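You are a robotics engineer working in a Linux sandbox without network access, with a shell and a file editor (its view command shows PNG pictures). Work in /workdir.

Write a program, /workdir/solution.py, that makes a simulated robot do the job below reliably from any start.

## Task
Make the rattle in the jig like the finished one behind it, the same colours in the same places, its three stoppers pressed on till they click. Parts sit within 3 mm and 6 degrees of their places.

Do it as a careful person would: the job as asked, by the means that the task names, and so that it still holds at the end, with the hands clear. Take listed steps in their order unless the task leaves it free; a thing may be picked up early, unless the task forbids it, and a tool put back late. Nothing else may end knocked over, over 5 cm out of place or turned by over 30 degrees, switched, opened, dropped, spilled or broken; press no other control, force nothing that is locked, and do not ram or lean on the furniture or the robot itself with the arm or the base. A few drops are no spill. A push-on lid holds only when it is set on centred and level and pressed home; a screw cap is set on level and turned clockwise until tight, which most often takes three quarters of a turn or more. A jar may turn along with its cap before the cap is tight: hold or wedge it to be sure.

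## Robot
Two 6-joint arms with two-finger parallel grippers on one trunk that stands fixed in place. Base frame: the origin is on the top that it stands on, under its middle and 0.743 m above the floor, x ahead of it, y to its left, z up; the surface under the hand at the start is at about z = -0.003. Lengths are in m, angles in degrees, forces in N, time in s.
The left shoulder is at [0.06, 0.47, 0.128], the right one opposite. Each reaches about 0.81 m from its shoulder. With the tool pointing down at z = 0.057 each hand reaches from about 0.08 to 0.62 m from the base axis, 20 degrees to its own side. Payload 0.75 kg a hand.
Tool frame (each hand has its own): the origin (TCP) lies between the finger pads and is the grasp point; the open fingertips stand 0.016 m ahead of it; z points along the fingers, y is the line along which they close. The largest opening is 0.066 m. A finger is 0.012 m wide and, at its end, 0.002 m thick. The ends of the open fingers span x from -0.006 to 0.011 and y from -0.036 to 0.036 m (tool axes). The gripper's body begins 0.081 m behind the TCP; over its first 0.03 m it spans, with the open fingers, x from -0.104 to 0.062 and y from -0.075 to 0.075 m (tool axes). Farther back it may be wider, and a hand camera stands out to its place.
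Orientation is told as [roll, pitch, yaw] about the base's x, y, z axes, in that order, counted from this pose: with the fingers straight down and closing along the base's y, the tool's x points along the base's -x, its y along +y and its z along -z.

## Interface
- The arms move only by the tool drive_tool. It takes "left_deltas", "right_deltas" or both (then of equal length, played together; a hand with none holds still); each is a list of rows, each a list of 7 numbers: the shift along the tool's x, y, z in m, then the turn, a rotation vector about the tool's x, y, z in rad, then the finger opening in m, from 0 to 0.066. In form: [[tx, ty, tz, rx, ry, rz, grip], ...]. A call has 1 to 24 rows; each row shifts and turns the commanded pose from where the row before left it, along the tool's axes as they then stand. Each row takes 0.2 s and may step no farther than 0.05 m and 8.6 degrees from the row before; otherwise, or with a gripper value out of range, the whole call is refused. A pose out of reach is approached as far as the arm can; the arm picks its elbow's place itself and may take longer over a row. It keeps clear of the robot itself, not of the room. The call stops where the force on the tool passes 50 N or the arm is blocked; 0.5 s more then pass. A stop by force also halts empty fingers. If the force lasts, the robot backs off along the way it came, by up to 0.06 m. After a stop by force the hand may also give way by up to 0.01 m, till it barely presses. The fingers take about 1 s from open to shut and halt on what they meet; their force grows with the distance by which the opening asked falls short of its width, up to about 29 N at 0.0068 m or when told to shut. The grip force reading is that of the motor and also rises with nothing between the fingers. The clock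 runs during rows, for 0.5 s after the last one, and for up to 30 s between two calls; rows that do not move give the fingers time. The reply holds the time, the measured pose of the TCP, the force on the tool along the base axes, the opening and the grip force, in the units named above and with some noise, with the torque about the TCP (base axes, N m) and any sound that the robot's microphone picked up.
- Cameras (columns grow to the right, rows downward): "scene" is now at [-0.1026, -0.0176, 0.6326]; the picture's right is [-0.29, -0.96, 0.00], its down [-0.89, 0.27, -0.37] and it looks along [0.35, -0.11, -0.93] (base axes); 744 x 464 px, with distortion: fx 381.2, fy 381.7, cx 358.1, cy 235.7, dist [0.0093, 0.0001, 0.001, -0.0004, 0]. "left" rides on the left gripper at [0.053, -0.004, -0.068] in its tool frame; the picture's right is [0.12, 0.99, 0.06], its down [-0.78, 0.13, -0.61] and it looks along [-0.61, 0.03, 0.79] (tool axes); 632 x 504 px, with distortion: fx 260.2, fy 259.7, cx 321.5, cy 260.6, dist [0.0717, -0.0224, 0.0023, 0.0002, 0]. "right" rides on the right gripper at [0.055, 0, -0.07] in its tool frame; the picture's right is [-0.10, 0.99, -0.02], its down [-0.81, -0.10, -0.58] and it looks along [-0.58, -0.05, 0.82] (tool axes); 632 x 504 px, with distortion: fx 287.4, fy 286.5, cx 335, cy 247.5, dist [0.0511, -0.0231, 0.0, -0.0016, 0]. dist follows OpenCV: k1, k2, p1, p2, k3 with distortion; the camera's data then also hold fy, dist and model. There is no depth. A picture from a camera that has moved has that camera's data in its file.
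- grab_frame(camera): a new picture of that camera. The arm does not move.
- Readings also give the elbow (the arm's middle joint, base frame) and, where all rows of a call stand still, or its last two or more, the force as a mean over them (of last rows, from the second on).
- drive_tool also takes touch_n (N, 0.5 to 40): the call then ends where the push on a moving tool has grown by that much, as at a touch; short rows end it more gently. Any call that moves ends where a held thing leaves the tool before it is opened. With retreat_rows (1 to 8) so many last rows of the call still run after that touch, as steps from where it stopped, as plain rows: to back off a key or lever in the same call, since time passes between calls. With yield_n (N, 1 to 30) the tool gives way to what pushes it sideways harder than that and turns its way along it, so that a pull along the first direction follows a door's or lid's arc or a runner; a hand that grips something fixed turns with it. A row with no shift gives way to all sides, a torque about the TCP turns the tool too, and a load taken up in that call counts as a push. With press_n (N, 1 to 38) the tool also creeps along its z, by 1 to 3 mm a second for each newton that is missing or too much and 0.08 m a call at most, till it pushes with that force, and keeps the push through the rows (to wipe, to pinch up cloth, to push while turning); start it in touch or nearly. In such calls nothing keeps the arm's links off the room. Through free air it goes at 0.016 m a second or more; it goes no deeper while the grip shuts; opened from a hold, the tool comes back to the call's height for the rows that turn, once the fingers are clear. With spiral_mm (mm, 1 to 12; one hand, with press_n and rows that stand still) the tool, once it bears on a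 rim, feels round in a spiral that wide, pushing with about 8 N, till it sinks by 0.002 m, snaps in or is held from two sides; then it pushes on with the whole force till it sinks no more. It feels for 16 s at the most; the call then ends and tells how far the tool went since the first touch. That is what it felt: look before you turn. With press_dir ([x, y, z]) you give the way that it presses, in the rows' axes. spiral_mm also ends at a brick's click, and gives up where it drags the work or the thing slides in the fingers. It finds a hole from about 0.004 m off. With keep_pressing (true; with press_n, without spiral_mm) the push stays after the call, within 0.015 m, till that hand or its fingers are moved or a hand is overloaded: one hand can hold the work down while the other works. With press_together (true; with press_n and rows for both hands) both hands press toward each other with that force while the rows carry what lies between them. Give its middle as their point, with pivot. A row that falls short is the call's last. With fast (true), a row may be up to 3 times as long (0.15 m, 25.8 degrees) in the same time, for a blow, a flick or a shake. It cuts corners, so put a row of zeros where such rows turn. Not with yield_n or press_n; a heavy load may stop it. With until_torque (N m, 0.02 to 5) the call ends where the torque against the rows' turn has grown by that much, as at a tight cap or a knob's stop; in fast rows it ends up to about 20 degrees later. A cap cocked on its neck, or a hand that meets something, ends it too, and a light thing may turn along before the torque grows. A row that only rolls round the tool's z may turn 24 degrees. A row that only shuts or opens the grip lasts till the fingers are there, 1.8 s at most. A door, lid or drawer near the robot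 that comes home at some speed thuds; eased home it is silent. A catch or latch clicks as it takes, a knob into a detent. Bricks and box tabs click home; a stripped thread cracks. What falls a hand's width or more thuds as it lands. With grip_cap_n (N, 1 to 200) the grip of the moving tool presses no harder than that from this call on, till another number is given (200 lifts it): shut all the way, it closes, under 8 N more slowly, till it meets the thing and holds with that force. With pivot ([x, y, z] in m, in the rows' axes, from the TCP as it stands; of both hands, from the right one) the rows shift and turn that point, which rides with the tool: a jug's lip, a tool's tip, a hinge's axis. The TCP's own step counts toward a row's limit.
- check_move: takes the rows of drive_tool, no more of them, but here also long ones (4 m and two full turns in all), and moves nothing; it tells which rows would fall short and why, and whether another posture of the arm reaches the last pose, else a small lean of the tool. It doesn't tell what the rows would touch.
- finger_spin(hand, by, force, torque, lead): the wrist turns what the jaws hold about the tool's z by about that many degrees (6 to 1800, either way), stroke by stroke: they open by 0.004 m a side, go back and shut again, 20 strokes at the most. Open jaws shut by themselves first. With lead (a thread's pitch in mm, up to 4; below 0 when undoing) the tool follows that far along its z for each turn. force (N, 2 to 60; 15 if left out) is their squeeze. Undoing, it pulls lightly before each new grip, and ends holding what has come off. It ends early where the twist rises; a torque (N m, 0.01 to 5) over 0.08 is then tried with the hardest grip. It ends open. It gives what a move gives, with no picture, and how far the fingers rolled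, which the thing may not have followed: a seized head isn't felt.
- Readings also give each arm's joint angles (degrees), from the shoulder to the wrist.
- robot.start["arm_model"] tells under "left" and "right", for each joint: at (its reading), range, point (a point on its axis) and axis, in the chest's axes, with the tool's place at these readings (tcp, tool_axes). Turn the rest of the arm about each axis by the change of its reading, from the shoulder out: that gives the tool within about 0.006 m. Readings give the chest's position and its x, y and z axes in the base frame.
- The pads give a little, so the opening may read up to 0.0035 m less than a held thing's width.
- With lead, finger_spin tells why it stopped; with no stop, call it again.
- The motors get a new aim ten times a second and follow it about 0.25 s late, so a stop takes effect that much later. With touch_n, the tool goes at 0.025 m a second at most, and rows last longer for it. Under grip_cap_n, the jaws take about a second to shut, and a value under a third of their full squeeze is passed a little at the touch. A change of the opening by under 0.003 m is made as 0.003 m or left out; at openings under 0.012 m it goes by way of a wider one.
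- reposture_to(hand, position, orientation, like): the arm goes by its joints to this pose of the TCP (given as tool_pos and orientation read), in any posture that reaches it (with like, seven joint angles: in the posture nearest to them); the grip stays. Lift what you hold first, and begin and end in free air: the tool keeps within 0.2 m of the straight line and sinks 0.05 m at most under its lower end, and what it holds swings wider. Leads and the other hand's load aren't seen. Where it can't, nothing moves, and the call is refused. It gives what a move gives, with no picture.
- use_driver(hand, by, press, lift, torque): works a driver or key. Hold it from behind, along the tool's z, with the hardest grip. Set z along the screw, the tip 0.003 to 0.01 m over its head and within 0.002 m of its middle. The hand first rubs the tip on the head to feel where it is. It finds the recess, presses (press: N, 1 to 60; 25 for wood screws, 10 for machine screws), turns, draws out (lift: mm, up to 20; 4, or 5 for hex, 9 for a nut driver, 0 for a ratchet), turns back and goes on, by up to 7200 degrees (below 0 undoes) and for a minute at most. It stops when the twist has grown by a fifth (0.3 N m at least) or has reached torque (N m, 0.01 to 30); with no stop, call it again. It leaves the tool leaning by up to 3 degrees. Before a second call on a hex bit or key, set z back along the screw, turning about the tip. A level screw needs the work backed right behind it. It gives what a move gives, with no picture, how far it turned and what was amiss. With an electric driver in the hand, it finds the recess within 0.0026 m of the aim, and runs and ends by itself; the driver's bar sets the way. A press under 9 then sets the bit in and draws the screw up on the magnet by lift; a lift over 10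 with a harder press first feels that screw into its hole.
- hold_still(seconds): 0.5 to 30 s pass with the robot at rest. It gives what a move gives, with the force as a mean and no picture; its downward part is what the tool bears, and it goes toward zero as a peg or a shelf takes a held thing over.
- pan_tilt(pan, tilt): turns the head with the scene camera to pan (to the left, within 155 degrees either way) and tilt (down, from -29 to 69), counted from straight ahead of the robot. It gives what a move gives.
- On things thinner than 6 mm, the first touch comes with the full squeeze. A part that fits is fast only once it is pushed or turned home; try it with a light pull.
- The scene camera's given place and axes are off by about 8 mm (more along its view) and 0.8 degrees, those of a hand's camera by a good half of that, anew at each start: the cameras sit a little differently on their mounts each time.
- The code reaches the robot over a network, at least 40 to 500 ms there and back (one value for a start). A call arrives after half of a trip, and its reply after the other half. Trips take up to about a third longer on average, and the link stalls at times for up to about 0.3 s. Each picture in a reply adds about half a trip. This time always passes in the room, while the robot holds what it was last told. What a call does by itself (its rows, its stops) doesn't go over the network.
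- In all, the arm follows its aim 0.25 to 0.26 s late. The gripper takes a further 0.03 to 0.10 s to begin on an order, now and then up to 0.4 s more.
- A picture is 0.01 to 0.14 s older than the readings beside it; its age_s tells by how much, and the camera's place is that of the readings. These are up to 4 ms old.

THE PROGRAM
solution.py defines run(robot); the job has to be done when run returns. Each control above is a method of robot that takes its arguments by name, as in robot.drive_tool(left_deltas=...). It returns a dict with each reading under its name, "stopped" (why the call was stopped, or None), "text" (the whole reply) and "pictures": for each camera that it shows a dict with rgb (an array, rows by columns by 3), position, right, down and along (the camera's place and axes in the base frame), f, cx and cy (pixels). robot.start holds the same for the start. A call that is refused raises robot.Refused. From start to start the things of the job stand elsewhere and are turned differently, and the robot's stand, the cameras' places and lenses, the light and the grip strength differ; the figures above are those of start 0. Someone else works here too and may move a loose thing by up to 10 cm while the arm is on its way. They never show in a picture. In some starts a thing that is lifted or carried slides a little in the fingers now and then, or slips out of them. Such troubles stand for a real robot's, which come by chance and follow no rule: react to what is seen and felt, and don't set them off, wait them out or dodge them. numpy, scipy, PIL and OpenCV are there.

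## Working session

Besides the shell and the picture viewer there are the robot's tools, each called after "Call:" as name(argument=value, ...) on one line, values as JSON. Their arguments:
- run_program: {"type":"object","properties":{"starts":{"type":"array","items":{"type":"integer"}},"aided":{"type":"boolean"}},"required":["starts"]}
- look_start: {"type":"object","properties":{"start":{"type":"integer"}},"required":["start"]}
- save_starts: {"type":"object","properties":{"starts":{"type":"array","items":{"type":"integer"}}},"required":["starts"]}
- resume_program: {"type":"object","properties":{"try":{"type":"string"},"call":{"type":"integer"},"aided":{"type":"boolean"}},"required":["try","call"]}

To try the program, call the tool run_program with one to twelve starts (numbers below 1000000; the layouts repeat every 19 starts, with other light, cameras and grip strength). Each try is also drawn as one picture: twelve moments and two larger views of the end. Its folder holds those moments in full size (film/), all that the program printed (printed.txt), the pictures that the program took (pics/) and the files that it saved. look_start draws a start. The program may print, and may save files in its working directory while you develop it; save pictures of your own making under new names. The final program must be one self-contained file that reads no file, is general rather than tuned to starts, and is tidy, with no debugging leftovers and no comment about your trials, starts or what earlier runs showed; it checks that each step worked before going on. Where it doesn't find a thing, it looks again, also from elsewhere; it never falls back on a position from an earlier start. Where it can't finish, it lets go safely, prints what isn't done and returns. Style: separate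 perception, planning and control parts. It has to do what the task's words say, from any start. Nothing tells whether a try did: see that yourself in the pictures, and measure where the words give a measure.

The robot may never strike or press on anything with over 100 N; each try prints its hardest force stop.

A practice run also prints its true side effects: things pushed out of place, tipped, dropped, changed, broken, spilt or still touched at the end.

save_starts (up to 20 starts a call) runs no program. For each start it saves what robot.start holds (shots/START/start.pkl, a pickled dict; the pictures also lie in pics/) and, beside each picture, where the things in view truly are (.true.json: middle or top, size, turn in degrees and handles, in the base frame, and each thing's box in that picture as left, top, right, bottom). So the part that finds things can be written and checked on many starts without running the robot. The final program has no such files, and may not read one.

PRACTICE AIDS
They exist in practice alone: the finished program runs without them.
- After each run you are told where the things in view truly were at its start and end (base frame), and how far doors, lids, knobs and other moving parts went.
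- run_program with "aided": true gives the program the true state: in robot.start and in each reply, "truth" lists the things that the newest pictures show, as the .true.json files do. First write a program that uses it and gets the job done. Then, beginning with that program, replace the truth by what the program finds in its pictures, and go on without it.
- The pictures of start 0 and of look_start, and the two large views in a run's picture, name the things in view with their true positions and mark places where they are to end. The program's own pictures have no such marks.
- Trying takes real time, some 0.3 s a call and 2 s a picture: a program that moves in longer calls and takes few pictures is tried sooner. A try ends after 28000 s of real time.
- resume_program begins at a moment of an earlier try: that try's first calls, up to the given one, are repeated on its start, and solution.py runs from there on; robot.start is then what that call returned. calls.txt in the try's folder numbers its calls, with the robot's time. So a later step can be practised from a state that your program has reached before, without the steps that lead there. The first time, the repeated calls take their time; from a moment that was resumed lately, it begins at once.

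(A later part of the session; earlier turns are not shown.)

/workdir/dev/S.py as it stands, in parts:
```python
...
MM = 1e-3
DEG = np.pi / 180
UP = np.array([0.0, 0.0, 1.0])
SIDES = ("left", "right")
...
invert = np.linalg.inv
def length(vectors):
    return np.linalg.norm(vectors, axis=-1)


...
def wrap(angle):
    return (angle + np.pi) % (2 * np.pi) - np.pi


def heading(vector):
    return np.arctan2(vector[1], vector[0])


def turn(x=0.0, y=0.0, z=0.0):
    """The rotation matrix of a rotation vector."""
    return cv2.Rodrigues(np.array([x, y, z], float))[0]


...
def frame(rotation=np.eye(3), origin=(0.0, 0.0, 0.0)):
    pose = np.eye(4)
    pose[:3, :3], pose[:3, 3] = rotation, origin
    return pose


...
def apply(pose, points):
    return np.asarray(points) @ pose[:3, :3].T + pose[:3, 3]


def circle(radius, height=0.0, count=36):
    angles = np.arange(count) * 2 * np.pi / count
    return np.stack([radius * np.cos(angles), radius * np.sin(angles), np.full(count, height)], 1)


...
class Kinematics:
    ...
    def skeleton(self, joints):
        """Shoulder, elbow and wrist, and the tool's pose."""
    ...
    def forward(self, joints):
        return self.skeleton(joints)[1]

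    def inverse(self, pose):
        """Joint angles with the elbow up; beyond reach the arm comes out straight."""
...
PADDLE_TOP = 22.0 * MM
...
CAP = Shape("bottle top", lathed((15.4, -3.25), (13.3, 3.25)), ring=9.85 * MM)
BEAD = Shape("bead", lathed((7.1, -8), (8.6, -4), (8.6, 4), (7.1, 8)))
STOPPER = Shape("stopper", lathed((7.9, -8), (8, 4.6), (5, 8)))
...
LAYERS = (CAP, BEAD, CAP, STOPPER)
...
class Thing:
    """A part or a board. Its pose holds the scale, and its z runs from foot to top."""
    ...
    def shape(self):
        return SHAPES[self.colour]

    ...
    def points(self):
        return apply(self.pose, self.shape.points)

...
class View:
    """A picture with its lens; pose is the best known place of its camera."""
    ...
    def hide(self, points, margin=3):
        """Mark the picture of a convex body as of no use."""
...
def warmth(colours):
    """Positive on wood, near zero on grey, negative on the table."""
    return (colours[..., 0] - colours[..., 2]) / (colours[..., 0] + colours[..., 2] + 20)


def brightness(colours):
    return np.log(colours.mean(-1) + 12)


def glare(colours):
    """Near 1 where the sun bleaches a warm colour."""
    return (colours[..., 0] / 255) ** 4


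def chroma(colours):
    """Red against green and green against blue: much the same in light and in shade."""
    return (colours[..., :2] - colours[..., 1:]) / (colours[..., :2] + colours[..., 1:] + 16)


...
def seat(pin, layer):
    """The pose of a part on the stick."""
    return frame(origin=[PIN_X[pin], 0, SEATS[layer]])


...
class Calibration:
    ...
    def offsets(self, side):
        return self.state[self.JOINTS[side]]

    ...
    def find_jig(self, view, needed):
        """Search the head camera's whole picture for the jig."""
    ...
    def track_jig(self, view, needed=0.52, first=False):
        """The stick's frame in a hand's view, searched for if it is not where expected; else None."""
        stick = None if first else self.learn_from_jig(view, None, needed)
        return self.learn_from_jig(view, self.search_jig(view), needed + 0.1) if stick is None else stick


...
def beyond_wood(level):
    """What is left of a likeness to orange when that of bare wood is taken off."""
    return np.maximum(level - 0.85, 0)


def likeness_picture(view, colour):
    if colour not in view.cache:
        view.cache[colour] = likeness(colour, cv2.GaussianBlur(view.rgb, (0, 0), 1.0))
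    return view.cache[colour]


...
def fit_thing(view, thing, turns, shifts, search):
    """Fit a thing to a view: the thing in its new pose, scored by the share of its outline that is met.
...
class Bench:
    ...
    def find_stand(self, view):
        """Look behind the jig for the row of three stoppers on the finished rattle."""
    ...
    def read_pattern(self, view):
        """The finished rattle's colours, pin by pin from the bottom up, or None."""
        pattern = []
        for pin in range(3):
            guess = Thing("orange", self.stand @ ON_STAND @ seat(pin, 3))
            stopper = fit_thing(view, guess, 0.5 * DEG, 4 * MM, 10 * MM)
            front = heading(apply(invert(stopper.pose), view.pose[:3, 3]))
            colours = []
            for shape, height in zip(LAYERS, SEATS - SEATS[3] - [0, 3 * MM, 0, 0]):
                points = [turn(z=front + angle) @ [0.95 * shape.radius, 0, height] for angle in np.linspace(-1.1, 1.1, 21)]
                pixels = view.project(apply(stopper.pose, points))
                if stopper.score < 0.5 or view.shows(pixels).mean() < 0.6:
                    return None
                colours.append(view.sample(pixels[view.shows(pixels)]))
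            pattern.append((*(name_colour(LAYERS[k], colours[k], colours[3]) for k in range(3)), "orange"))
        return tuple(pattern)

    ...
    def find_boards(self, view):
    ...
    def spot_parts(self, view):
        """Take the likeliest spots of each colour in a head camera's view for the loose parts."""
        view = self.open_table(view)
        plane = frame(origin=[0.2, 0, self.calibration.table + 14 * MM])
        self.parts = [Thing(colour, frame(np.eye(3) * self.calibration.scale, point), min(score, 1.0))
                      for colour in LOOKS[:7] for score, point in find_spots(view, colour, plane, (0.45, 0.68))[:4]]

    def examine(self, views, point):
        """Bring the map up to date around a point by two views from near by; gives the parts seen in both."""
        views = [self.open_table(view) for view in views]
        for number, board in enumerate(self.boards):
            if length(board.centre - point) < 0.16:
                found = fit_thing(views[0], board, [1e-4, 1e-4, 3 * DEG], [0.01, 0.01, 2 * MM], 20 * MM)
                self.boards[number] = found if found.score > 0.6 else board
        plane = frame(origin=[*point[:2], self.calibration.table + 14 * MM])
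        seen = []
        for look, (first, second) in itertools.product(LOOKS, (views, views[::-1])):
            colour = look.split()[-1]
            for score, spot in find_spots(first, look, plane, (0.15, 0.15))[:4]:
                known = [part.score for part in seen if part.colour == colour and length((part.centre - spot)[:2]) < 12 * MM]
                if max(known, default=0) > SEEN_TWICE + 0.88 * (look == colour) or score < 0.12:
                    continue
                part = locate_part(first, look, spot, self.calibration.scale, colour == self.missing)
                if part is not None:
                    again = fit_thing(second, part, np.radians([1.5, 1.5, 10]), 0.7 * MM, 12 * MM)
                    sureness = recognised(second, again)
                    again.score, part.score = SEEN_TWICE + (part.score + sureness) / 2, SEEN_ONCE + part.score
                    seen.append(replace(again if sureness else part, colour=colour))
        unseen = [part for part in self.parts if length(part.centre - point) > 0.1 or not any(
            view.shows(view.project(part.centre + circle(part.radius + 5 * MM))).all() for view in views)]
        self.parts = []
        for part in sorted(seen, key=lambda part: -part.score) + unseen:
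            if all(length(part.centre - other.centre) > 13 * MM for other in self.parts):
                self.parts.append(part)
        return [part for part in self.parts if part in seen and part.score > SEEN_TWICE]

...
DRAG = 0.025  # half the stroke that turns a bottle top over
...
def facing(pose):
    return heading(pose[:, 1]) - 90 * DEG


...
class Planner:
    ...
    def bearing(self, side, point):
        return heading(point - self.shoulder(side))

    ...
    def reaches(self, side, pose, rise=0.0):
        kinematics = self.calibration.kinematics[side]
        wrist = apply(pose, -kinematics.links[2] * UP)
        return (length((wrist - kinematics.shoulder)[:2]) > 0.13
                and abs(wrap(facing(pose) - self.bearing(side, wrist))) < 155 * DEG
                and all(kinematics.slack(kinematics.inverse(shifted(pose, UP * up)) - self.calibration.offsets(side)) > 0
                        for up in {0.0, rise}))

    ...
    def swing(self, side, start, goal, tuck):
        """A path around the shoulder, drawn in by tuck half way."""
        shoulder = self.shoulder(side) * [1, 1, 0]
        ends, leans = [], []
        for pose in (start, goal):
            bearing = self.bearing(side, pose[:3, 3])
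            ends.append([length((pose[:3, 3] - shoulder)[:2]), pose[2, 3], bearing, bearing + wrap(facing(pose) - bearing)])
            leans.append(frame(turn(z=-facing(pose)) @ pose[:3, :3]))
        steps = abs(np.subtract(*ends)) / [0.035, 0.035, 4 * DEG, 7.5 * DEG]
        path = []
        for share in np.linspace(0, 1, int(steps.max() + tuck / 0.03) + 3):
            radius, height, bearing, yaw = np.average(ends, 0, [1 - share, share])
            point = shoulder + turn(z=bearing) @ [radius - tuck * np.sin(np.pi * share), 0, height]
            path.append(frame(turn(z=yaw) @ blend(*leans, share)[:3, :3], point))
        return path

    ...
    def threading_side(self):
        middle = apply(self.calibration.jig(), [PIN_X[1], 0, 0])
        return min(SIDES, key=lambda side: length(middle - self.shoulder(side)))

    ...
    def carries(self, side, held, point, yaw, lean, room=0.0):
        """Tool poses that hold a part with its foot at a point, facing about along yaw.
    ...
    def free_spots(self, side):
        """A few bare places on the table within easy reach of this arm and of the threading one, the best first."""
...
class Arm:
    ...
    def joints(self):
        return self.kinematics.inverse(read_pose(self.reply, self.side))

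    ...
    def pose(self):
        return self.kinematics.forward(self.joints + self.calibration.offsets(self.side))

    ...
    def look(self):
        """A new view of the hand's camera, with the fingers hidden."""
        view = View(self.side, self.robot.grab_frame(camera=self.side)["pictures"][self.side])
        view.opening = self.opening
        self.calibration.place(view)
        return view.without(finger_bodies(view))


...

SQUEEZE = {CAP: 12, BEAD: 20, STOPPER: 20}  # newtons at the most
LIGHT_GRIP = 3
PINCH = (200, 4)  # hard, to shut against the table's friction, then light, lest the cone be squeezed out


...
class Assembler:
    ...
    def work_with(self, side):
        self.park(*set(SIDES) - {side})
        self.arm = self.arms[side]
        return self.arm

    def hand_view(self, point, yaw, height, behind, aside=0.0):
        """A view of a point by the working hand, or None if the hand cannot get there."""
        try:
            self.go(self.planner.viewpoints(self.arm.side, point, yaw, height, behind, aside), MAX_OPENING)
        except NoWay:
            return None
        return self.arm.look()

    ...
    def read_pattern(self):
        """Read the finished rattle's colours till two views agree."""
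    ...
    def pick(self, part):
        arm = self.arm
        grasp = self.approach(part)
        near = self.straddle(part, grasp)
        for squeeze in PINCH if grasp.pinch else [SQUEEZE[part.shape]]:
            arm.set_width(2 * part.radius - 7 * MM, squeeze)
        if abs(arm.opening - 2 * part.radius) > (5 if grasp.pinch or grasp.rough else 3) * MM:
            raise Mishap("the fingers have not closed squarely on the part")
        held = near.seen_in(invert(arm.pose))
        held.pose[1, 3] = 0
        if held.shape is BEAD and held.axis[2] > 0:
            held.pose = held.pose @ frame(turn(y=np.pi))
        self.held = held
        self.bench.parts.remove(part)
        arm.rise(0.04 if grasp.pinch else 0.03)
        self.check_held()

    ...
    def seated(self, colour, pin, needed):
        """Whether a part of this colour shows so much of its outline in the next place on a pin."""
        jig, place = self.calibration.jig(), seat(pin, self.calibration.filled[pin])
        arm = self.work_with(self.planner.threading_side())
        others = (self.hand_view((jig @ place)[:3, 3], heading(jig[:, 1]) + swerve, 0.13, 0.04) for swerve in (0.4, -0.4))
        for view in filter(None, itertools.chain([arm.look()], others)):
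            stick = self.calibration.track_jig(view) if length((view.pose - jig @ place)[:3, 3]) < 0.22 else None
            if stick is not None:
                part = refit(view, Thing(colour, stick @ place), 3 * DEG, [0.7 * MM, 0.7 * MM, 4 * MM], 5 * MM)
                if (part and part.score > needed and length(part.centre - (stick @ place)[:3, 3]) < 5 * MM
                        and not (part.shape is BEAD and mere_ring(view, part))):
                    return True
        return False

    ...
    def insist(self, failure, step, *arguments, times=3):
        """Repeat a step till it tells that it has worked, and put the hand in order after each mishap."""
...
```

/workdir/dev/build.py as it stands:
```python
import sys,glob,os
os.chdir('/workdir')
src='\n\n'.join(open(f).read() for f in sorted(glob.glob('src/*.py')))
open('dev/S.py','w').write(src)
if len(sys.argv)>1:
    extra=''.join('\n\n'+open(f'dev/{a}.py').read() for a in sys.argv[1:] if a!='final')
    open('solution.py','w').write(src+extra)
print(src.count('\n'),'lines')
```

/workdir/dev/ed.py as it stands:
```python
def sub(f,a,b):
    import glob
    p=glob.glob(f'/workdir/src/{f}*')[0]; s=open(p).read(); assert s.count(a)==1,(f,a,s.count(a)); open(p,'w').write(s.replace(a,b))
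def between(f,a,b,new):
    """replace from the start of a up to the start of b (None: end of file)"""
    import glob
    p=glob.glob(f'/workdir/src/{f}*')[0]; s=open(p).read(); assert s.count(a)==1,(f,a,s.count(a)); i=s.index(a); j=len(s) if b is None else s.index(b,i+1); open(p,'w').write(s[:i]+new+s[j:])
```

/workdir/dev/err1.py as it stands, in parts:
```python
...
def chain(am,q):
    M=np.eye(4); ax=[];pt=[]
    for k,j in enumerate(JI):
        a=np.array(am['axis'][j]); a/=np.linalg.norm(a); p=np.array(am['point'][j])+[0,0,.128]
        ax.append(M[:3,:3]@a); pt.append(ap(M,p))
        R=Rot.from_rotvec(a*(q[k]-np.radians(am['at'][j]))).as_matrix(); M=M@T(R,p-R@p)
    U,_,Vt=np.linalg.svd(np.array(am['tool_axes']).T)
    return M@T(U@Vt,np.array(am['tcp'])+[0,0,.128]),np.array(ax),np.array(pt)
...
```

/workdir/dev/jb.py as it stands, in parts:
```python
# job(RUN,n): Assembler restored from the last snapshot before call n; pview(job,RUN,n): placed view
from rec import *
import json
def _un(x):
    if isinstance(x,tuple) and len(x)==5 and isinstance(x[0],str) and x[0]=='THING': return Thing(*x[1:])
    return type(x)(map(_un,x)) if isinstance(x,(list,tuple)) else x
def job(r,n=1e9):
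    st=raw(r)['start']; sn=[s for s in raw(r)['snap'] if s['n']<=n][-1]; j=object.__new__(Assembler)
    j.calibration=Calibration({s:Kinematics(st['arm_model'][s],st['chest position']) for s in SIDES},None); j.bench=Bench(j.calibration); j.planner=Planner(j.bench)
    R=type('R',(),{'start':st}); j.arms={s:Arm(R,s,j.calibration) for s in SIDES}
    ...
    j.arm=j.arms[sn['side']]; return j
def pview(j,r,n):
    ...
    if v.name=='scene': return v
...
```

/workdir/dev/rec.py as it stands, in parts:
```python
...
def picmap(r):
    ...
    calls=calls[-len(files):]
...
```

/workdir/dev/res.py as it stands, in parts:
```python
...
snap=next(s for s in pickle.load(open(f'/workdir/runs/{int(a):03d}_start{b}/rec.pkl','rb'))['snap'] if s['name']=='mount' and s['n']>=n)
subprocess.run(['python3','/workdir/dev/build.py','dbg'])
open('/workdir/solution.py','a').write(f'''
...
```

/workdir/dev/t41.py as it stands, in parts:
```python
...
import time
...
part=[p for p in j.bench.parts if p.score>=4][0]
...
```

```bash
cd /workdir && cat > /tmp/e1.py <<'EOF'
import sys; sys.path.insert(0,'/workdir/dev')
from ed import *
sub('36','''                self.boards[number] = found if found.score > 0.6 else board
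''','''                found.pose[2, 3] = self.calibration.table
                self.boards[number] = found if found.score > 0.6 else board
''')
sub('60','''

SQUEEZE = {CAP: 12, BEAD: 20, STOPPER: 20}  # newtons at the most
''','''
SQUEEZES = {CAP: (6, 12), BEAD: (20,), STOPPER: (20,)}  # newtons, in stages
''')
sub('60','''else [SQUEEZE[part.shape]]:''','''else SQUEEZES[part.shape]:''')
EOF
python3 /tmp/e1.py && python3 dev/build.py && cat src/10_geometry.py; python3 -m pyflakes dev/S.py; awk 'length>120' dev/S.py | wc -l; awk 'length>130' dev/S.py
```

```text
1810 lines
"""Assemble the rattle in the jig like the finished one behind it.

The head camera finds the jig and the loose parts. Each hand camera is calibrated against its
own fingers and against the jig, and reads the colours off the finished rattle. The parts are
then threaded layer by layer under the hand camera, and the stoppers are pressed till they click.
A bottle top that one arm cannot both fetch and thread changes hands on the rattle's handle.

Lengths are in metres and angles in radians. Poses are 4 x 4 matrices.
"""
import functools
import itertools
from dataclasses import dataclass, field, replace

import cv2
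import numpy as np
from scipy.linalg import block_diag
from scipy.ndimage import shift as shift_image, uniform_filter1d
from scipy.spatial.transform import Rotation

# ======================================================================================
# Geometry
# ======================================================================================

MM = 1e-3
DEG = np.pi / 180
UP = np.array([0.0, 0.0, 1.0])
SIDES = ("left", "right")
FINGERS_DOWN = np.diag([-1.0, 1.0, -1.0])
invert = np.linalg.inv


def length(vectors):
    return np.linalg.norm(vectors, axis=-1)


def unit(vectors):
    return vectors / (length(vectors)[..., None] + 1e-12)


def wrap(angle):
    return (angle + np.pi) % (2 * np.pi) - np.pi


def heading(vector):
    return np.arctan2(vector[1], vector[0])


def turn(x=0.0, y=0.0, z=0.0):
    """The rotation matrix of a rotation vector."""
    return cv2.Rodrigues(np.array([x, y, z], float))[0]


def turn_vector(rotation):
    return Rotation.from_matrix(rotation).as_rotvec()


def turn_between(a, b):
    """The shortest rotation that takes direction a to direction b."""
    axis = np.cross(a, b)
    return turn(*unit(axis) * np.arctan2(length(axis), a @ b))


def frame(rotation=np.eye(3), origin=(0.0, 0.0, 0.0)):
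    pose = np.eye(4)
    pose[:3, :3], pose[:3, 3] = rotation, origin
    return pose


def twist(values):
    """A pose from three angles and three lengths."""
    return frame(turn(*values[:3]), values[3:6])


def shifted(pose, shift):
    return frame(pose[:3, :3], pose[:3, 3] + shift)


def blend(first, second, share):
    rotation = turn(*share * turn_vector(second[:3, :3] @ first[:3, :3].T)) @ first[:3, :3]
    return frame(rotation, first[:3, 3] + share * (second[:3, 3] - first[:3, 3]))


def apply(pose, points):
    return np.asarray(points) @ pose[:3, :3].T + pose[:3, 3]


def circle(radius, height=0.0, count=36):
    angles = np.arange(count) * 2 * np.pi / count
    return np.stack([radius * np.cos(angles), radius * np.sin(angles), np.full(count, height)], 1)


def corners(box):
    """The eight corners of a box given by its lowest and highest corner."""
    return np.array(list(itertools.product(*np.transpose(box))))


def plane_grid(half_x, half_y, step, height=0.0):
    """Points of a level grid around the origin: x runs along the columns, y along the rows."""
    x, y = (np.arange(-round(half / step), round(half / step) + 1) * step for half in (half_x, half_y))
    return np.stack(np.broadcast_arrays(x[None], y[:, None], height), -1)


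class Kinematics:
    """One arm as waist, shoulder, elbow and a three-joint wrist; all angles zero is straight up."""

    def __init__(self, model, chest):
        points = np.array(model["point"]) + chest
        self.shoulder = points[1]
        self.links = length(np.diff([points[1], points[3], points[5], np.add(model["tcp"], chest)], axis=0))
        self.limits = np.radians(model["range"])[[0, 1, 3, 4, 5, 6]]
        tool = frame(np.transpose(model["tool_axes"]), np.add(model["tcp"], chest))
        self.limits[1:3] += (self.inverse(tool)[1:3] - np.radians(model["at"])[[1, 3]])[:, None]

    def skeleton(self, joints):
        """Shoulder, elbow and wrist, and the tool's pose."""
        upper = turn(z=joints[0]) @ turn(y=joints[1])
        fore = upper @ turn(y=joints[2])
        hand = fore @ turn(z=joints[3]) @ turn(y=joints[4]) @ turn(z=joints[5])
        elbow = self.shoulder + self.links[0] * upper[:, 2]
        wrist = elbow + self.links[1] * fore[:, 2]
        return np.array([self.shoulder, elbow, wrist]), frame(hand, wrist + self.links[2] * hand[:, 2])

    def forward(self, joints):
        return self.skeleton(joints)[1]

    def inverse(self, pose):
        """Joint angles with the elbow up; beyond reach the arm comes out straight."""
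        upper, fore, hand = self.links
        wrist = pose[:3, 3] - hand * pose[:3, 2] - self.shoulder
        elbow = np.arccos(np.clip((wrist @ wrist - upper ** 2 - fore ** 2) / (2 * upper * fore), -1, 1))
        shoulder = (np.arctan2(length(wrist[:2]), wrist[2])
                    - np.arctan2(fore * np.sin(elbow), upper + fore * np.cos(elbow)))
        rest = (turn(z=heading(wrist)) @ turn(y=shoulder + elbow)).T @ pose[:3, :3]
        return np.array([heading(wrist), shoulder, elbow, heading(rest[:, 2]),
                         np.arccos(np.clip(rest[2, 2], -1, 1)), np.arctan2(rest[2, 1], -rest[2, 0])])

    def confined(self, joints):
        """The nearest joint angles that the arm can take."""
        low, high = (self.limits + [1.5 * DEG, -1.5 * DEG]).T
        return np.clip(joints, np.r_[low[:2], 6 * DEG, low[3:]], high)

    def slack(self, joints):
        """The least angle by which the joints stay off their limits and off awkward postures."""
        low = np.maximum(self.limits[:, 0] + 2 * DEG, np.radians([-170, -90, 15, -110, 8, -180]))
        high = np.minimum(self.limits[:, 1] - 2 * DEG, np.radians([170, 180, 160, 110, 180, 180]))
        return min((joints - low).min(), (high - joints).min())
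17
python3.13: No module named pyflakes
```

```bash
cd /workdir && cat > dev/unused.py <<'EOF'
import ast,collections
t=ast.parse(open('/workdir/dev/S.py').read()); use=collections.Counter(); defs=[]
for n in ast.walk(t):
    if isinstance(n,ast.Name): (use.update([n.id]) if isinstance(n.ctx,ast.Load) else defs.append(n.id))
    elif isinstance(n,ast.Attribute): (use.update([n.attr]) if isinstance(n.ctx,ast.Load) else defs.append(n.attr))
    elif isinstance(n,(ast.FunctionDef,ast.ClassDef)): defs.append(n.name)
    elif isinstance(n,ast.alias): defs.append(n.asname or n.name)
print({d for d in defs if not use[d]})
for f in ast.walk(t):
    if isinstance(f,ast.FunctionDef):
        L={n.id for n in ast.walk(f) if isinstance(n,ast.Name) and isinstance(n.ctx,ast.Load)}
        S={n.id for n in ast.walk(f) if isinstance(n,ast.Name) and isinstance(n.ctx,ast.Store)}|{a.arg for a in f.args.args}
        if S-L-{'_','self'}: print(f.name,S-L)
EOF
python3 dev/unused.py; grep -n 'skeleton' dev/S.py; awk 'length>120 {print FILENAME": "$0}' src/*.py
```

```text
{'__init__', 'run', '_'}
114:    def skeleton(self, joints):
124:        return self.skeleton(joints)[1]
src/32_jig.py:         """Fit the jig's edges, from a rough state if one is given; gives the stick's frame if enough of them are met."""
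src/32_jig.py:                 return np.select([pins, screws], [-length(chroma(colours)) - 0.3 * glare(colours), 0.4 * brightness(colours)],
src/34_parts.py:     within, around = (np.sort([shift_image(smooth, offset[:2], order=0, mode="nearest") for offset in circle(ring, count=12)], 0)
src/36_bench.py:         level = cv2.GaussianBlur(beyond_wood(likeness_picture(view, "orange")), (0, 0), 1.0 if view.name == "scene" else 5.0)
src/36_bench.py:                 points = [turn(z=front + angle) @ [0.95 * shape.radius, 0, height] for angle in np.linspace(-1.1, 1.1, 21)]
src/36_bench.py:                 self.boards.append(fit_thing(view, Thing("wood", pose), [1e-4, 1e-4, 3 * DEG], [0.01, 0.01, 1e-4], 4 * MM))
src/36_bench.py:                 known = [part.score for part in seen if part.colour == colour and length((part.centre - spot)[:2]) < 12 * MM]
src/40_planning.py:                 and all(kinematics.slack(kinematics.inverse(shifted(pose, UP * up)) - self.calibration.offsets(side)) > 0
src/40_planning.py:             ends.append([length((pose[:3, 3] - shoulder)[:2]), pose[2, 3], bearing, bearing + wrap(facing(pose) - bearing)])
src/40_planning.py:         """The ways for one hand to take a part, the best first: across its axis and top toward the palm, unless rough."""
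src/40_planning.py:         spots = [points[k] for k in np.argsort(-merit) if room[k].min() > 0.03 and 0.22 < reach[k] < 0.55 and away[k] < 0.35]
src/40_planning.py:             yield from self.carries(side, held, spot - 11 * MM * UP, self.bearing(side, spot) + 90 * DEG, 125 * DEG, DRAG)
src/60_job.py:         brackets = {side: invert(read_pose(start, side)) @ View(side, start["pictures"][side]).nominal for side in SIDES}
src/60_job.py:         for x, swerve, height in ((near, 0, 0.22), (far, 60, 0.18), (near, 120, 0.18), (near, -60, 0.18), (far, -100, 0.18),
src/60_job.py:             view = self.hand_view(point, self.planner.bearing(side, point) + swerve * DEG + self.variation, height, height / 4)
src/60_job.py:         others = (self.hand_view((jig @ place)[:3, 3], heading(jig[:, 1]) + swerve, 0.13, 0.04) for swerve in (0.4, -0.4))
src/60_job.py:             self.insist(f"the {colour} {LAYERS[layer].name} did not get onto pin {pin + 1}", self.mount, colour, pin, times=20)
```

```bash
cd /workdir && cat > /tmp/e1.py <<'EOF'
import sys; sys.path.insert(0,'/workdir/dev')
from ed import *
between('10','    def skeleton(self','    def inverse(self','''    def forward(self, joints):
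        """The tool's pose."""
        upper = turn(z=joints[0]) @ turn(y=joints[1])
        fore = upper @ turn(y=joints[2])
        hand = fore @ turn(z=joints[3]) @ turn(y=joints[4]) @ turn(z=joints[5])
        return frame(hand, self.shoulder + self.links @ [upper[:, 2], fore[:, 2], hand[:, 2]])

''')
sub('32','''"""Fit the jig's edges, from a rough state if one is given; gives the stick's frame if enough of them are met."""''',
 '''"""Fit the jig's edges, from a rough state if one is given; gives the stick's frame if enough are met."""''')
sub('32','''                return np.select([pins, screws], [-length(chroma(colours)) - 0.3 * glare(colours), 0.4 * brightness(colours)],
                                 signs[:, None] * (warmth(colours) + 0.2 * glare(colours) * (owners > 0)[:, None]))
''','''                steel = -length(chroma(colours)) - 0.3 * glare(colours)
                wood = warmth(colours) + 0.2 * glare(colours) * (owners > 0)[:, None]
                return np.select([pins, screws], [steel, 0.4 * brightness(colours)], signs[:, None] * wood)
''')
sub('34','''    within, around = (np.sort([shift_image(smooth, offset[:2], order=0, mode="nearest") for offset in circle(ring, count=12)], 0)
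                      for ring in (0.5 * radius, radius + 3.5))
''','''    rings = (circle(size, count=12)[:, :2] for size in (0.5 * radius, radius + 3.5))
    within, around = (np.sort([shift_image(smooth, way, order=0, mode="nearest") for way in ring], 0) for ring in rings)
''')
sub('36','''        level = cv2.GaussianBlur(beyond_wood(likeness_picture(view, "orange")), (0, 0), 1.0 if view.name == "scene" else 5.0)
''','''        blur = 1.0 if view.name == "scene" else 5.0
        level = cv2.GaussianBlur(beyond_wood(likeness_picture(view, "orange")), (0, 0), blur)
''')
sub('36','''            front = heading(apply(invert(stopper.pose), view.pose[:3, 3]))
''','''            front = heading(apply(invert(stopper.pose), view.pose[:3, 3])) + np.linspace(-1.1, 1.1, 21)
''')
sub('36','''[turn(z=front + angle) @ [0.95 * shape.radius, 0, height] for angle in np.linspace(-1.1, 1.1, 21)]''','''[turn(z=angle) @ [0.95 * shape.radius, 0, height] for angle in front]''')
sub('36','''                self.boards.append(fit_thing(view, Thing("wood", pose), [1e-4, 1e-4, 3 * DEG], [0.01, 0.01, 1e-4], 4 * MM))
                view.hide(self.boards[-1].points, 0)
''','''                board = fit_thing(view, Thing("wood", pose), [1e-4, 1e-4, 3 * DEG], [0.01, 0.01, 1e-4], 4 * MM)
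                self.boards.append(board)
                view.hide(board.points, 0)
''')
sub('36','''known = [part.score for part in seen if part.colour == colour and length((part.centre - spot)[:2]) < 12 * MM]''',
'''known = [part.score for part in seen
                         if part.colour == colour and length((part.centre - spot)[:2]) < 12 * MM]''')
sub('40','''        kinematics = self.calibration.kinematics[side]
        wrist = apply''','''        kinematics, offsets = self.calibration.kinematics[side], self.calibration.offsets(side)
        wrist = apply''')
sub('40','''UP * up)) - self.calibration.offsets(side)) > 0''','''UP * up)) - offsets) > 0''')
sub('40','''            bearing = self.bearing(side, pose[:3, 3])
            ends.append([length((pose[:3, 3] - shoulder)[:2]), pose[2, 3], bearing, bearing + wrap(facing(pose) - bearing)])
''','''            radius, bearing = length((pose[:3, 3] - shoulder)[:2]), self.bearing(side, pose[:3, 3])
            ends.append([radius, pose[2, 3], bearing, bearing + wrap(facing(pose) - bearing)])
''')
sub('40','''"""The ways for one hand to take a part, the best first: across its axis and top toward the palm, unless rough."""''',
'''"""The ways to take a part, the best first: across its axis and top toward the palm, unless rough."""''')
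sub('40','''        spots = [points[k] for k in np.argsort(-merit) if room[k].min() > 0.03 and 0.22 < reach[k] < 0.55 and away[k] < 0.35]
        return spots[:18:3]
''','''        usable = (room.min(1) > 0.03) & (reach > 0.22) & (reach < 0.55) & (away < 0.35)
        return points[usable][np.argsort(-merit[usable])][:18:3]
''')
sub('40','''            yield from self.carries(side, held, spot - 11 * MM * UP, self.bearing(side, spot) + 90 * DEG, 125 * DEG, DRAG)''',
'''            yaw = self.bearing(side, spot) + 90 * DEG
            yield from self.carries(side, held, spot - 11 * MM * UP, yaw, 125 * DEG, DRAG)''')
sub('60','''View(side, start["pictures"][side]).nominal for side in SIDES}''','''View(side, start["pictures"][side]).nominal
                    for side in SIDES}''')
sub('60','''        for x, swerve, height in ((near, 0, 0.22), (far, 60, 0.18), (near, 120, 0.18), (near, -60, 0.18), (far, -100, 0.18),
                                  (far, 30, 0.25), (near, -30, 0.25), (near, 90, 0.2), (far, 0, 0.18)):
            point = apply(calibration.jig(), [x, 0, PADDLE_TOP])
            view = self.hand_view(point, self.planner.bearing(side, point) + swerve * DEG + self.variation, height, height / 4)
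''','''        for x, swerve, height in ((near, 0, 0.22), (far, 60, 0.18), (near, 120, 0.18),
                                  (near, -60, 0.18), (far, -100, 0.18), (far, 30, 0.25),
                                  (near, -30, 0.25), (near, 90, 0.2), (far, 0, 0.18)):
            point = apply(calibration.jig(), [x, 0, PADDLE_TOP])
            yaw = self.planner.bearing(side, point) + swerve * DEG + self.variation
            view = self.hand_view(point, yaw, height, height / 4)
''')
between('60','        jig, place = self.calibration.jig(), seat(pin','            if stick is not None:\n                part = refit','''        arm = self.work_with(self.planner.threading_side())
        jig, place = self.calibration.jig(), seat(pin, self.calibration.filled[pin])
        point = (jig @ place)[:3, 3]
        others = (self.hand_view(point, heading(jig[:, 1]) + swerve, 0.13, 0.04) for swerve in (0.4, -0.4))
        for view in filter(None, itertools.chain([arm.look()], others)):
            stick = self.calibration.track_jig(view) if length(view.pose[:3, 3] - point) < 0.22 else None
''')
sub('60','''            self.insist(f"the {colour} {LAYERS[layer].name} did not get onto pin {pin + 1}", self.mount, colour, pin, times=20)
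''','''            failure = f"the {colour} {LAYERS[layer].name} did not get onto pin {pin + 1}"
            self.insist(failure, self.mount, colour, pin, times=20)
''')
EOF
python3 /tmp/e1.py && python3 dev/build.py dbg && awk 'length>120' dev/S.py && python3 dev/unused.py && cd dev && python3 t41.py && cat > t43.py <<'EOF'
from jb import *
j=job('30:52',300); print(j.planner.free_spots('right'))
v=pview(j,'30:52',min(picmap('30:52'))); print(j.calibration.find_jig(v,.6), j.bench.find_stand(v), j.bench.find_boards(v)); j.bench.spot_parts(v); print(len(j.bench.parts))
for n in sorted(picmap('30:52'))[10:14]:
    v=pview(j,'30:52',n); print(n,v.name,j.bench.read_pattern(v) if j.bench.find_stand(v) else None)
EOF
python3 t43.py; cd ..; cp -r src /tmp/src_032
```

```text
1815 lines
{'_', 'run', '__init__'}
[435.02664889 125.02597647  -0.91068488] [-87.13082181 -59.36772908   0.75562594] 0.01585375508600233 -0.0016663108226402132 left
red [435. 125.  -1.] 4
white [295.  83.  -3.] 1.82
black [450. 106.  12.] 0.22
left False 2
   112.0 -3 [ 0.71 -0.04] True True
left True 2
   101.6 -3 [ 0.71 -0.04] True True
right False 0
right True 0
[[ 0.15      -0.14      -0.0036086]
 [ 0.15      -0.16      -0.0036086]
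 [ 0.13      -0.16      -0.0036086]
 [ 0.17      -0.08      -0.0036086]
 [ 0.13      -0.18      -0.0036086]
 [ 0.11      -0.18      -0.0036086]]
True True True
23
28 left None
32 right (('red', 'white', 'yellow', 'orange'), ('green', 'black', 'red', 'orange'), ('yellow', 'blue', 'green', 'orange'))
34 right (('red', 'white', 'yellow', 'orange'), ('green', 'black', 'red', 'orange'), ('yellow', 'blue', 'green', 'orange'))
37 scene (('red', 'white', 'yellow', 'orange'), ('green', 'black', 'red', 'orange'), ('yellow', 'black', 'green', 'orange'))
```

Call:
run_program(starts=[58,66,67,72,75,63,69,74])

```text
start 58: the program ran to its end; ended at 879 s after 529 calls; force stops 0; side effects: none; picture: runs/032_start58/film.png
truly, at the start (base frame, m): red bottle top middle [0.156, 0.203, 0.019], turned 99.0 degrees; white bead middle [0.219, -0.281, 0.003], turned -52.0 degrees; yellow bottle top middle [0.224, 0.255, 0.019], turned -94.0 degrees; green bottle top middle [0.212, 0.134, 0.019], turned 96.0 degrees; black bead middle [0.287, -0.154, 0.003], turned -170.0 degrees; red bottle top middle [0.149, 0.141, 0.019], turned -99.0 degrees; yellow bottle top middle [0.16, 0.262, 0.019], turned 83.0 degrees; blue bead middle [0.385, -0.374, 0.003], turned 17.0 degrees; green bottle top middle [0.219, 0.197, 0.019], turned 89.0 degrees; stopper middle [0.328, -0.301, 0.014], turned 105.0 degrees; stopper middle [0.373, -0.452, 0.003], turned 50.0 degrees; stopper middle [0.214, -0.551, 0.003], turned -74.0 degrees; finished rattle middle [0.439, -0.118, 0.104], turned -94.0 degrees; rattle stick middle [0.209, -0.104, 0.031], turned -94.0 degrees; bottle top board middle [0.187, 0.199, 0.007], turned -96.0 degrees; bead board middle [0.311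, -0.358, 0.004], turned -84.0 degrees
truly, at the end (base frame, m): red bottle top middle [0.207, -0.147, 0.037], turned -13.0 degrees; yellow bottle top middle [0.204, -0.21, 0.019], turned 140.0 degrees; green bottle top middle [0.208, -0.147, 0.019], turned -24.0 degrees; red bottle top middle [0.212, -0.084, 0.019], turned 151.0 degrees; yellow bottle top middle [0.212, -0.085, 0.037], turned -39.0 degrees; blue bead middle [0.204, -0.21, 0.03], turned 33.0 degrees; green bottle top middle [0.204, -0.209, 0.037], turned -33.0 degrees; stopper middle [0.207, -0.147, 0.056], turned -84.0 degrees; stopper middle [0.211, -0.084, 0.056], turned 129.0 degrees; stopper middle [0.203, -0.21, 0.056], turned -58.0 degrees; bead board middle [0.311, -0.358, 0.004], turned -84.0 degrees; bottle top board middle [0.187, 0.201, 0.007], turned -96.0 degrees; finished rattle middle [0.439, -0.118, 0.104], turned -94.0 degrees; rattle stick middle [0.21, -0.103, 0.031], turned -94.0 degrees
calls 529 cpu 61 filled [4, 4, 4]

start 66: the program ran to its end; ended at 862 s after 548 calls; force stops 0; side effects: none; picture: runs/032_start66/film.png
truly, at the start (base frame, m): red bottle top middle [0.234, 0.16, 0.02], turned -141.0 degrees; white bead middle [0.372, -0.332, 0.016], turned -170.0 degrees; yellow bottle top middle [0.337, 0.241, 0.02], turned -129.0 degrees; green bottle top middle [0.282, 0.266, 0.02], turned 59.0 degrees; black bead middle [0.425, -0.199, 0.005], turned -72.0 degrees; red bottle top middle [0.259, 0.212, 0.02], turned 51.0 degrees; yellow bottle top middle [0.314, 0.19, 0.02], turned 58.0 degrees; blue bead middle [0.279, -0.452, 0.005], turned -174.0 degrees; green bottle top middle [0.289, 0.137, 0.02], turned 78.0 degrees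; stopper middle [0.347, -0.284, 0.016], turned -82.0 degrees; stopper middle [0.348, -0.326, 0.016], turned -59.0 degrees; stopper middle [0.373, -0.486, 0.005], turned -6.0 degrees; rattle stick middle [0.309, -0.059, 0.031], turned -89.0 degrees; finished rattle middle [0.538, -0.043, 0.106], turned -89.0 degrees; bottle top board middle [0.286, 0.201, 0.009], turned -113.0 degrees; bead board middle [0.328, -0.348, 0.005], turned -87.0 degrees
truly, at the end (base frame, m): red bottle top middle [0.31, -0.041, 0.021], turned 37.0 degrees; yellow bottle top middle [0.313, -0.16, 0.021], turned 100.0 degrees; green bottle top middle [0.312, -0.16, 0.037], turned -72.0 degrees; black bead middle [0.311, -0.1, 0.031], turned -165.0 degrees; red bottle top middle [0.311, -0.1, 0.037], turned -71.0 degrees; yellow bottle top middle [0.309, -0.041, 0.037], turned -71.0 degrees; blue bead middle [0.312, -0.16, 0.031], turned 173.0 degrees; green bottle top middle [0.311, -0.1, 0.021], turned -36.0 degrees; stopper middle [0.312, -0.16, 0.055], turned -34.0 degrees; stopper middle [0.31, -0.1, 0.056], turned -126.0 degrees; stopper middle [0.309, -0.04, 0.056], turned 1.0 degrees; bead board middle [0.328, -0.348, 0.005], turned -87.0 degrees; bottle top board middle [0.284, 0.201, 0.009], turned -114.0 degrees
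calls 548 cpu 55 filled [4, 4, 4] 55pick

start 67: the program ran to its end; ended at 861 s after 627 calls; force stops 0; side effects: none; picture: runs/032_start67/film.png
truly, at the start (base frame, m): red bottle top middle [0.212, -0.282, 0.023], turned 112.0 degrees; white bead middle [0.318, 0.337, 0.018], turned -141.0 degrees; yellow bottle top middle [0.187, -0.227, 0.023], turned -75.0 degrees; green bottle top middle [0.292, -0.311, 0.023], turned -52.0 degrees; black bead middle [0.241, 0.243, 0.007], turned -146.0 degrees; red bottle top middle [0.269, -0.256, 0.023], turned 108.0 degrees; yellow bottle top middle [0.246, -0.201, 0.023], turned 122.0 degrees; blue bead middle [0.285, 0.159, 0.007], turned -105.0 degrees; green bottle top middle [0.236, -0.336, 0.023], turned 104.0 degrees; stopper middle [0.315, 0.298, 0.018], turned -57.0 degrees; stopper middle [0.345, 0.316, 0.018], turned 77.0 degrees; stopper middle [0.358, 0.449, 0.007], turned -51.0 degrees; rattle stick middle [0.342, 0.027, 0.034], turned 91.0 degrees; finished rattle middle [0.112, 0.024, 0.108], turned 91.0 degrees; bottle top board middle [0.241, -0.269, 0.011], turned 114.0 degrees; bead board middle [0.366, 0.345, 0.008], turned 82.0 degrees
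truly, at the end (base frame, m): red bottle top middle [0.342, 0.007, 0.023], turned -118.0 degrees; white bead middle [0.342, 0.008, 0.034], turned 47.0 degrees; yellow bottle top middle [0.34, 0.131, 0.023], turned 52.0 degrees; green bottle top middle [0.34, 0.131, 0.04], turned -89.0 degrees; red bottle top middle [0.341, 0.069, 0.04], turned -116.0 degrees; yellow bottle top middle [0.342, 0.008, 0.04], turned -107.0 degrees; green bottle top middle [0.341, 0.07, 0.023], turned -100.0 degrees; stopper middle [0.341, 0.07, 0.059], turned 153.0 degrees; stopper middle [0.34, 0.132, 0.059], turned -74.0 degrees; stopper middle [0.342, 0.008, 0.059], turned 52.0 degrees; bead board middle [0.366, 0.345, 0.008], turned 82.0 degrees; bottle top board middle [0.24, -0.269, 0.011], turned 114.0 degrees
calls 627 cpu 57 filled [4, 4, 4]

start 72: the program ran to its end; ended at 902 s after 512 calls; force stops 0; side effects: none; picture: runs/032_start72/film.png
truly, at the start (base frame, m): red bottle top middle [0.337, 0.214, 0.022], turned 55.0 degrees; white bead middle [0.166, -0.147, 0.007], turned -32.0 degrees; yellow bottle top middle [0.365, 0.268, 0.022], turned 94.0 degrees; green bottle top middle [0.284, 0.243, 0.022], turned -104.0 degrees; black bead middle [0.256, -0.455, 0.007], turned -69.0 degrees; red bottle top middle [0.313, 0.162, 0.022], turned 71.0 degrees; yellow bottle top middle [0.26, 0.191, 0.022], turned -103.0 degrees; blue bead middle [0.338, -0.174, 0.007], turned -30.0 degrees; green bottle top middle [0.31, 0.294, 0.022], turned 63.0 degrees; stopper middle [0.19, -0.256, 0.018], turned 55.0 degrees; stopper middle [0.214, -0.31, 0.018], turned 146.0 degrees; stopper middle [0.295, -0.469, 0.007], turned 73.0 degrees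; finished rattle middle [0.511, -0.048, 0.108], turned -93.0 degrees; rattle stick middle [0.281, -0.035, 0.033], turned -93.0 degrees; bottle top board middle [0.312, 0.229, 0.011], turned -117.0 degrees; bead board middle [0.21, -0.318, 0.008], turned -60.0 degrees
truly, at the end (base frame, m): red bottle top middle [0.279, -0.077, 0.039], turned -87.0 degrees; yellow bottle top middle [0.282, -0.016, 0.039], turned -57.0 degrees; green bottle top middle [0.279, -0.076, 0.023], turned 110.0 degrees; red bottle top middle [0.282, -0.017, 0.023], turned -66.0 degrees; yellow bottle top middle [0.276, -0.137, 0.023], turned 130.0 degrees; green bottle top middle [0.276, -0.138, 0.039], turned -85.0 degrees; stopper middle [0.279, -0.076, 0.058], turned 32.0 degrees; stopper middle [0.275, -0.137, 0.058], turned 104.0 degrees; stopper middle [0.282, -0.016, 0.058], turned 79.0 degrees; bead board middle [0.21, -0.318, 0.008], turned -60.0 degrees; bottle top board middle [0.31, 0.23, 0.011], turned -116.0 degrees
calls 512 cpu 53 filled [4, 4, 4]

start 75: the program ran to its end; ended at 927 s after 685 calls; force stops 2, the hardest at 50 N; side effects: none; picture: runs/032_start75/film.png
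truly, at the start (base frame, m): red bottle top middle [0.344, 0.163, 0.022], turned 65.0 degrees; white bead middle [0.285, -0.215, 0.006], turned -172.0 degrees; yellow bottle top middle [0.394, 0.27, 0.022], turned -124.0 degrees; green bottle top middle [0.401, 0.137, 0.022], turned 67.0 degrees; black bead middle [0.328, -0.342, 0.006], turned -165.0 degrees; red bottle top middle [0.368, 0.216, 0.022], turned 57.0 degrees; yellow bottle top middle [0.426, 0.191, 0.022], turned -115.0 degrees; blue bead middle [0.316, -0.14, 0.006], turned 85.0 degrees; green bottle top middle [0.45, 0.245, 0.022], turned 64.0 degrees; stopper middle [0.178, -0.214, 0.017], turned -54.0 degrees; stopper middle [0.213, -0.286, 0.017], turned 136.0 degrees; stopper middle [0.219, -0.35, 0.017], turned -8.0 degrees; finished rattle middle [0.484, -0.071, 0.107], turned -95.0 degrees; rattle stick middle [0.255, -0.051, 0.033], turned -95.0 degrees; bottle top board middle [0.397, 0.203, 0.011], turned -114.0 degrees; bead board middle [0.197, -0.299, 0.007], turned -93.0 degrees
truly, at the end (base frame, m): red bottle top middle [0.258, -0.032, 0.022], turned -65.0 degrees; white bead middle [0.258, -0.032, 0.033], turned 90.0 degrees; yellow bottle top middle [0.258, -0.032, 0.039], turned 147.0 degrees; green bottle top middle [0.247, -0.154, 0.039], turned -5.0 degrees; black bead middle [0.252, -0.094, 0.033], turned 173.0 degrees; red bottle top middle [0.253, -0.093, 0.039], turned -86.0 degrees; yellow bottle top middle [0.247, -0.154, 0.022], turned 67.0 degrees; blue bead middle [0.247, -0.155, 0.033], turned 34.0 degrees; green bottle top middle [0.252, -0.094, 0.022], turned -116.0 degrees; stopper middle [0.252, -0.093, 0.058], turned -117.0 degrees; stopper middle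 [0.246, -0.155, 0.058], turned 45.0 degrees; stopper middle [0.257, -0.032, 0.058], turned -128.0 degrees; bead board middle [0.197, -0.299, 0.007], turned -93.0 degrees; bottle top board middle [0.397, 0.205, 0.011], turned -116.0 degrees
calls 685 cpu 61 filled [4, 4, 4] 324pick 343pick 558press_home 582press_home

start 63: the program ran to its end; ended at 1129 s after 653 calls; force stops 0; side effects: none; picture: runs/032_start63/film.png
truly, at the start (base frame, m): red bottle top middle [0.372, 0.114, 0.022], turned -145.0 degrees; white bead middle [0.131, -0.196, 0.006], turned 153.0 degrees; yellow bottle top middle [0.423, 0.076, 0.022], turned 45.0 degrees; green bottle top middle [0.499, 0.172, 0.022], turned -141.0 degrees; black bead middle [-0.061, -0.111, 0.006], turned 134.0 degrees; red bottle top middle [0.448, 0.21, 0.022], turned 68.0 degrees; yellow bottle top middle [0.463, 0.124, 0.022], turned -115.0 degrees; blue bead middle [0.16, -0.115, 0.006], turned -174.0 degrees; green bottle top middle [0.411, 0.163, 0.022], turned 49.0 degrees; stopper middle [0.028, -0.206, 0.017], turned 61.0 degrees; stopper middle [-0.004, -0.25, 0.017], turned -67.0 degrees; stopper middle [-0.043, -0.315, 0.017], turned -123.0 degrees; finished rattle middle [0.354, -0.146, 0.106], turned -131.0 degrees; bottle top board middle [0.437, 0.143, 0.011], turned -128.0 degrees; rattle stick middle [0.18, 0.005, 0.034], turned -131.0 degrees; bead board middle [-0.018, -0.264, 0.007], turned -109.0 degrees
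truly, at the end (base frame, m): red bottle top middle [0.152, -0.028, 0.04], turned 39.0 degrees; yellow bottle top middle [0.193, 0.02, 0.04], turned 175.0 degrees; green bottle top middle [0.108, -0.076, 0.04], turned 31.0 degrees; red bottle top middle [0.193, 0.02, 0.023], turned -114.0 degrees; yellow bottle top middle [0.109, -0.077, 0.023], turned -9.0 degrees; blue bead middle [0.109, -0.077, 0.034], turned 1.0 degrees; green bottle top middle [0.15, -0.029, 0.023], turned -113.0 degrees; stopper middle [0.15, -0.028, 0.06], turned -73.0 degrees; stopper middle [0.192, 0.02, 0.06], turned 147.0 degrees; stopper middle [0.108, -0.077, 0.06], turned 43.0 degrees; finished rattle middle [0.354, -0.146, 0.106], turned -131.0 degrees; bead board middle [-0.018, -0.264, 0.007], turned -109.0 degrees; rattle stick middle [0.18, 0.005, 0.034], turned -131.0 degrees; bottle top board middle [0.437, 0.146, 0.011], turned -127.0 degrees
calls 653 cpu 65 filled [4, 4, 4] 152pick 215go 215go 250go 250go

start 69: the program ran to its end; ended at 774 s after 595 calls; force stops 0; side effects: none; picture: runs/032_start69/film.png
truly, at the start (base frame, m): red bottle top middle [0.198, 0.201, 0.015], turned -104.0 degrees; white bead middle [0.454, -0.242, -0.001], turned -123.0 degrees; yellow bottle top middle [0.203, 0.146, 0.015], turned -81.0 degrees; green bottle top middle [0.131, 0.254, 0.015], turned -74.0 degrees; black bead middle [0.437, -0.367, -0.001], turned -168.0 degrees; red bottle top middle [0.137, 0.197, 0.015], turned -88.0 degrees; yellow bottle top middle [0.143, 0.14, 0.015], turned -92.0 degrees; blue bead middle [0.29, -0.275, -0.001], turned 142.0 degrees; green bottle top middle [0.192, 0.261, 0.015], turned -61.0 degrees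; stopper middle [0.368, -0.261, -0.001], turned 153.0 degrees; stopper middle [0.336, -0.346, 0.01], turned 116.0 degrees; stopper middle [0.345, -0.425, 0.01], turned 131.0 degrees; rattle stick middle [0.301, -0.081, 0.026], turned -83.0 degrees; finished rattle middle [0.53, -0.054, 0.1], turned -83.0 degrees; bottle top board middle [0.168, 0.2, 0.004], turned -85.0 degrees; bead board middle [0.311, -0.386, 0.0], turned -66.0 degrees
truly, at the end (base frame, m): red bottle top middle [0.301, -0.062, 0.015], turned 150.0 degrees; white bead middle [0.3, -0.062, 0.026], turned 96.0 degrees; yellow bottle top middle [0.315, -0.181, 0.015], turned 172.0 degrees; green bottle top middle [0.308, -0.122, 0.015], turned -135.0 degrees; black bead middle [0.307, -0.122, 0.026], turned -29.0 degrees; red bottle top middle [0.308, -0.123, 0.032], turned 177.0 degrees; yellow bottle top middle [0.3, -0.061, 0.032], turned 173.0 degrees; blue bead middle [0.314, -0.182, 0.026], turned 94.0 degrees; green bottle top middle [0.315, -0.182, 0.032], turned -174.0 degrees; stopper middle [0.307, -0.122, 0.05], turned 126.0 degrees; stopper middle [0.3, -0.062, 0.05], turned 103.0 degrees; stopper middle [0.314, -0.182, 0.05], turned 132.0 degrees; bead board middle [0.311, -0.386, 0.0], turned -66.0 degrees; bottle top board middle [0.167, 0.202, 0.004], turned -85.0 degrees; rattle stick middle [0.302, -0.081, 0.026], turned -83.0 degrees
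calls 595 cpu 63 filled [4, 4, 4] 239sight

start 74: the program ran to its end; ended at 755 s after 568 calls; force stops 0; side effects: none; picture: runs/032_start74/film.png
truly, at the start (base frame, m): red bottle top middle [0.279, 0.281, 0.021], turned 133.0 degrees; white bead middle [0.47, -0.37, 0.016], turned 32.0 degrees; yellow bottle top middle [0.309, 0.223, 0.021], turned 111.0 degrees; green bottle top middle [0.244, 0.191, 0.021], turned -50.0 degrees; black bead middle [0.206, -0.144, 0.003], turned -58.0 degrees; red bottle top middle [0.339, 0.162, 0.021], turned 101.0 degrees; yellow bottle top middle [0.215, 0.252, 0.021], turned -94.0 degrees; blue bead middle [0.328, -0.26, 0.014], turned 80.0 degrees; green bottle top middle [0.276, 0.132, 0.021], turned -65.0 degrees; stopper middle [0.441, -0.321, 0.016], turned 161.0 degrees; stopper middle [0.404, -0.444, 0.016], turned -118.0 degrees; stopper middle [0.502, -0.431, 0.016], turned -55.0 degrees; rattle stick middle [0.29, -0.091, 0.034], turned -85.0 degrees; bottle top board middle [0.277, 0.207, 0.008], turned -64.0 degrees; finished rattle middle [0.519, -0.072, 0.103], turned -85.0 degrees; bead board middle [0.424, -0.385, 0.004], turned -66.0 degrees
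truly, at the end (base frame, m): red bottle top middle [0.29, -0.069, 0.022], turned 4.0 degrees; yellow bottle top middle [0.301, -0.208, 0.022], turned -18.0 degrees; green bottle top middle [0.296, -0.138, 0.022], turned -175.0 degrees; black bead middle [0.295, -0.139, 0.034], turned -99.0 degrees; red bottle top middle [0.295, -0.139, 0.041], turned -8.0 degrees; yellow bottle top middle [0.289, -0.07, 0.041], turned 149.0 degrees; blue bead middle [0.301, -0.209, 0.034], turned -30.0 degrees; green bottle top middle [0.301, -0.208, 0.041], turned 177.0 degrees; stopper middle [0.294, -0.139, 0.062], turned 176.0 degrees; stopper middle [0.3, -0.209, 0.062], turned -108.0 degrees; stopper middle [0.288, -0.07, 0.062], turned -53.0 degrees; bead board middle [0.424, -0.385, 0.004], turned -66.0 degrees; bottle top board middle [0.276, 0.208, 0.008], turned -64.0 degrees; rattle stick middle [0.29, -0.091, 0.034], turned -85.0 degrees
calls 568 cpu 60 filled [4, 4, 4]
```

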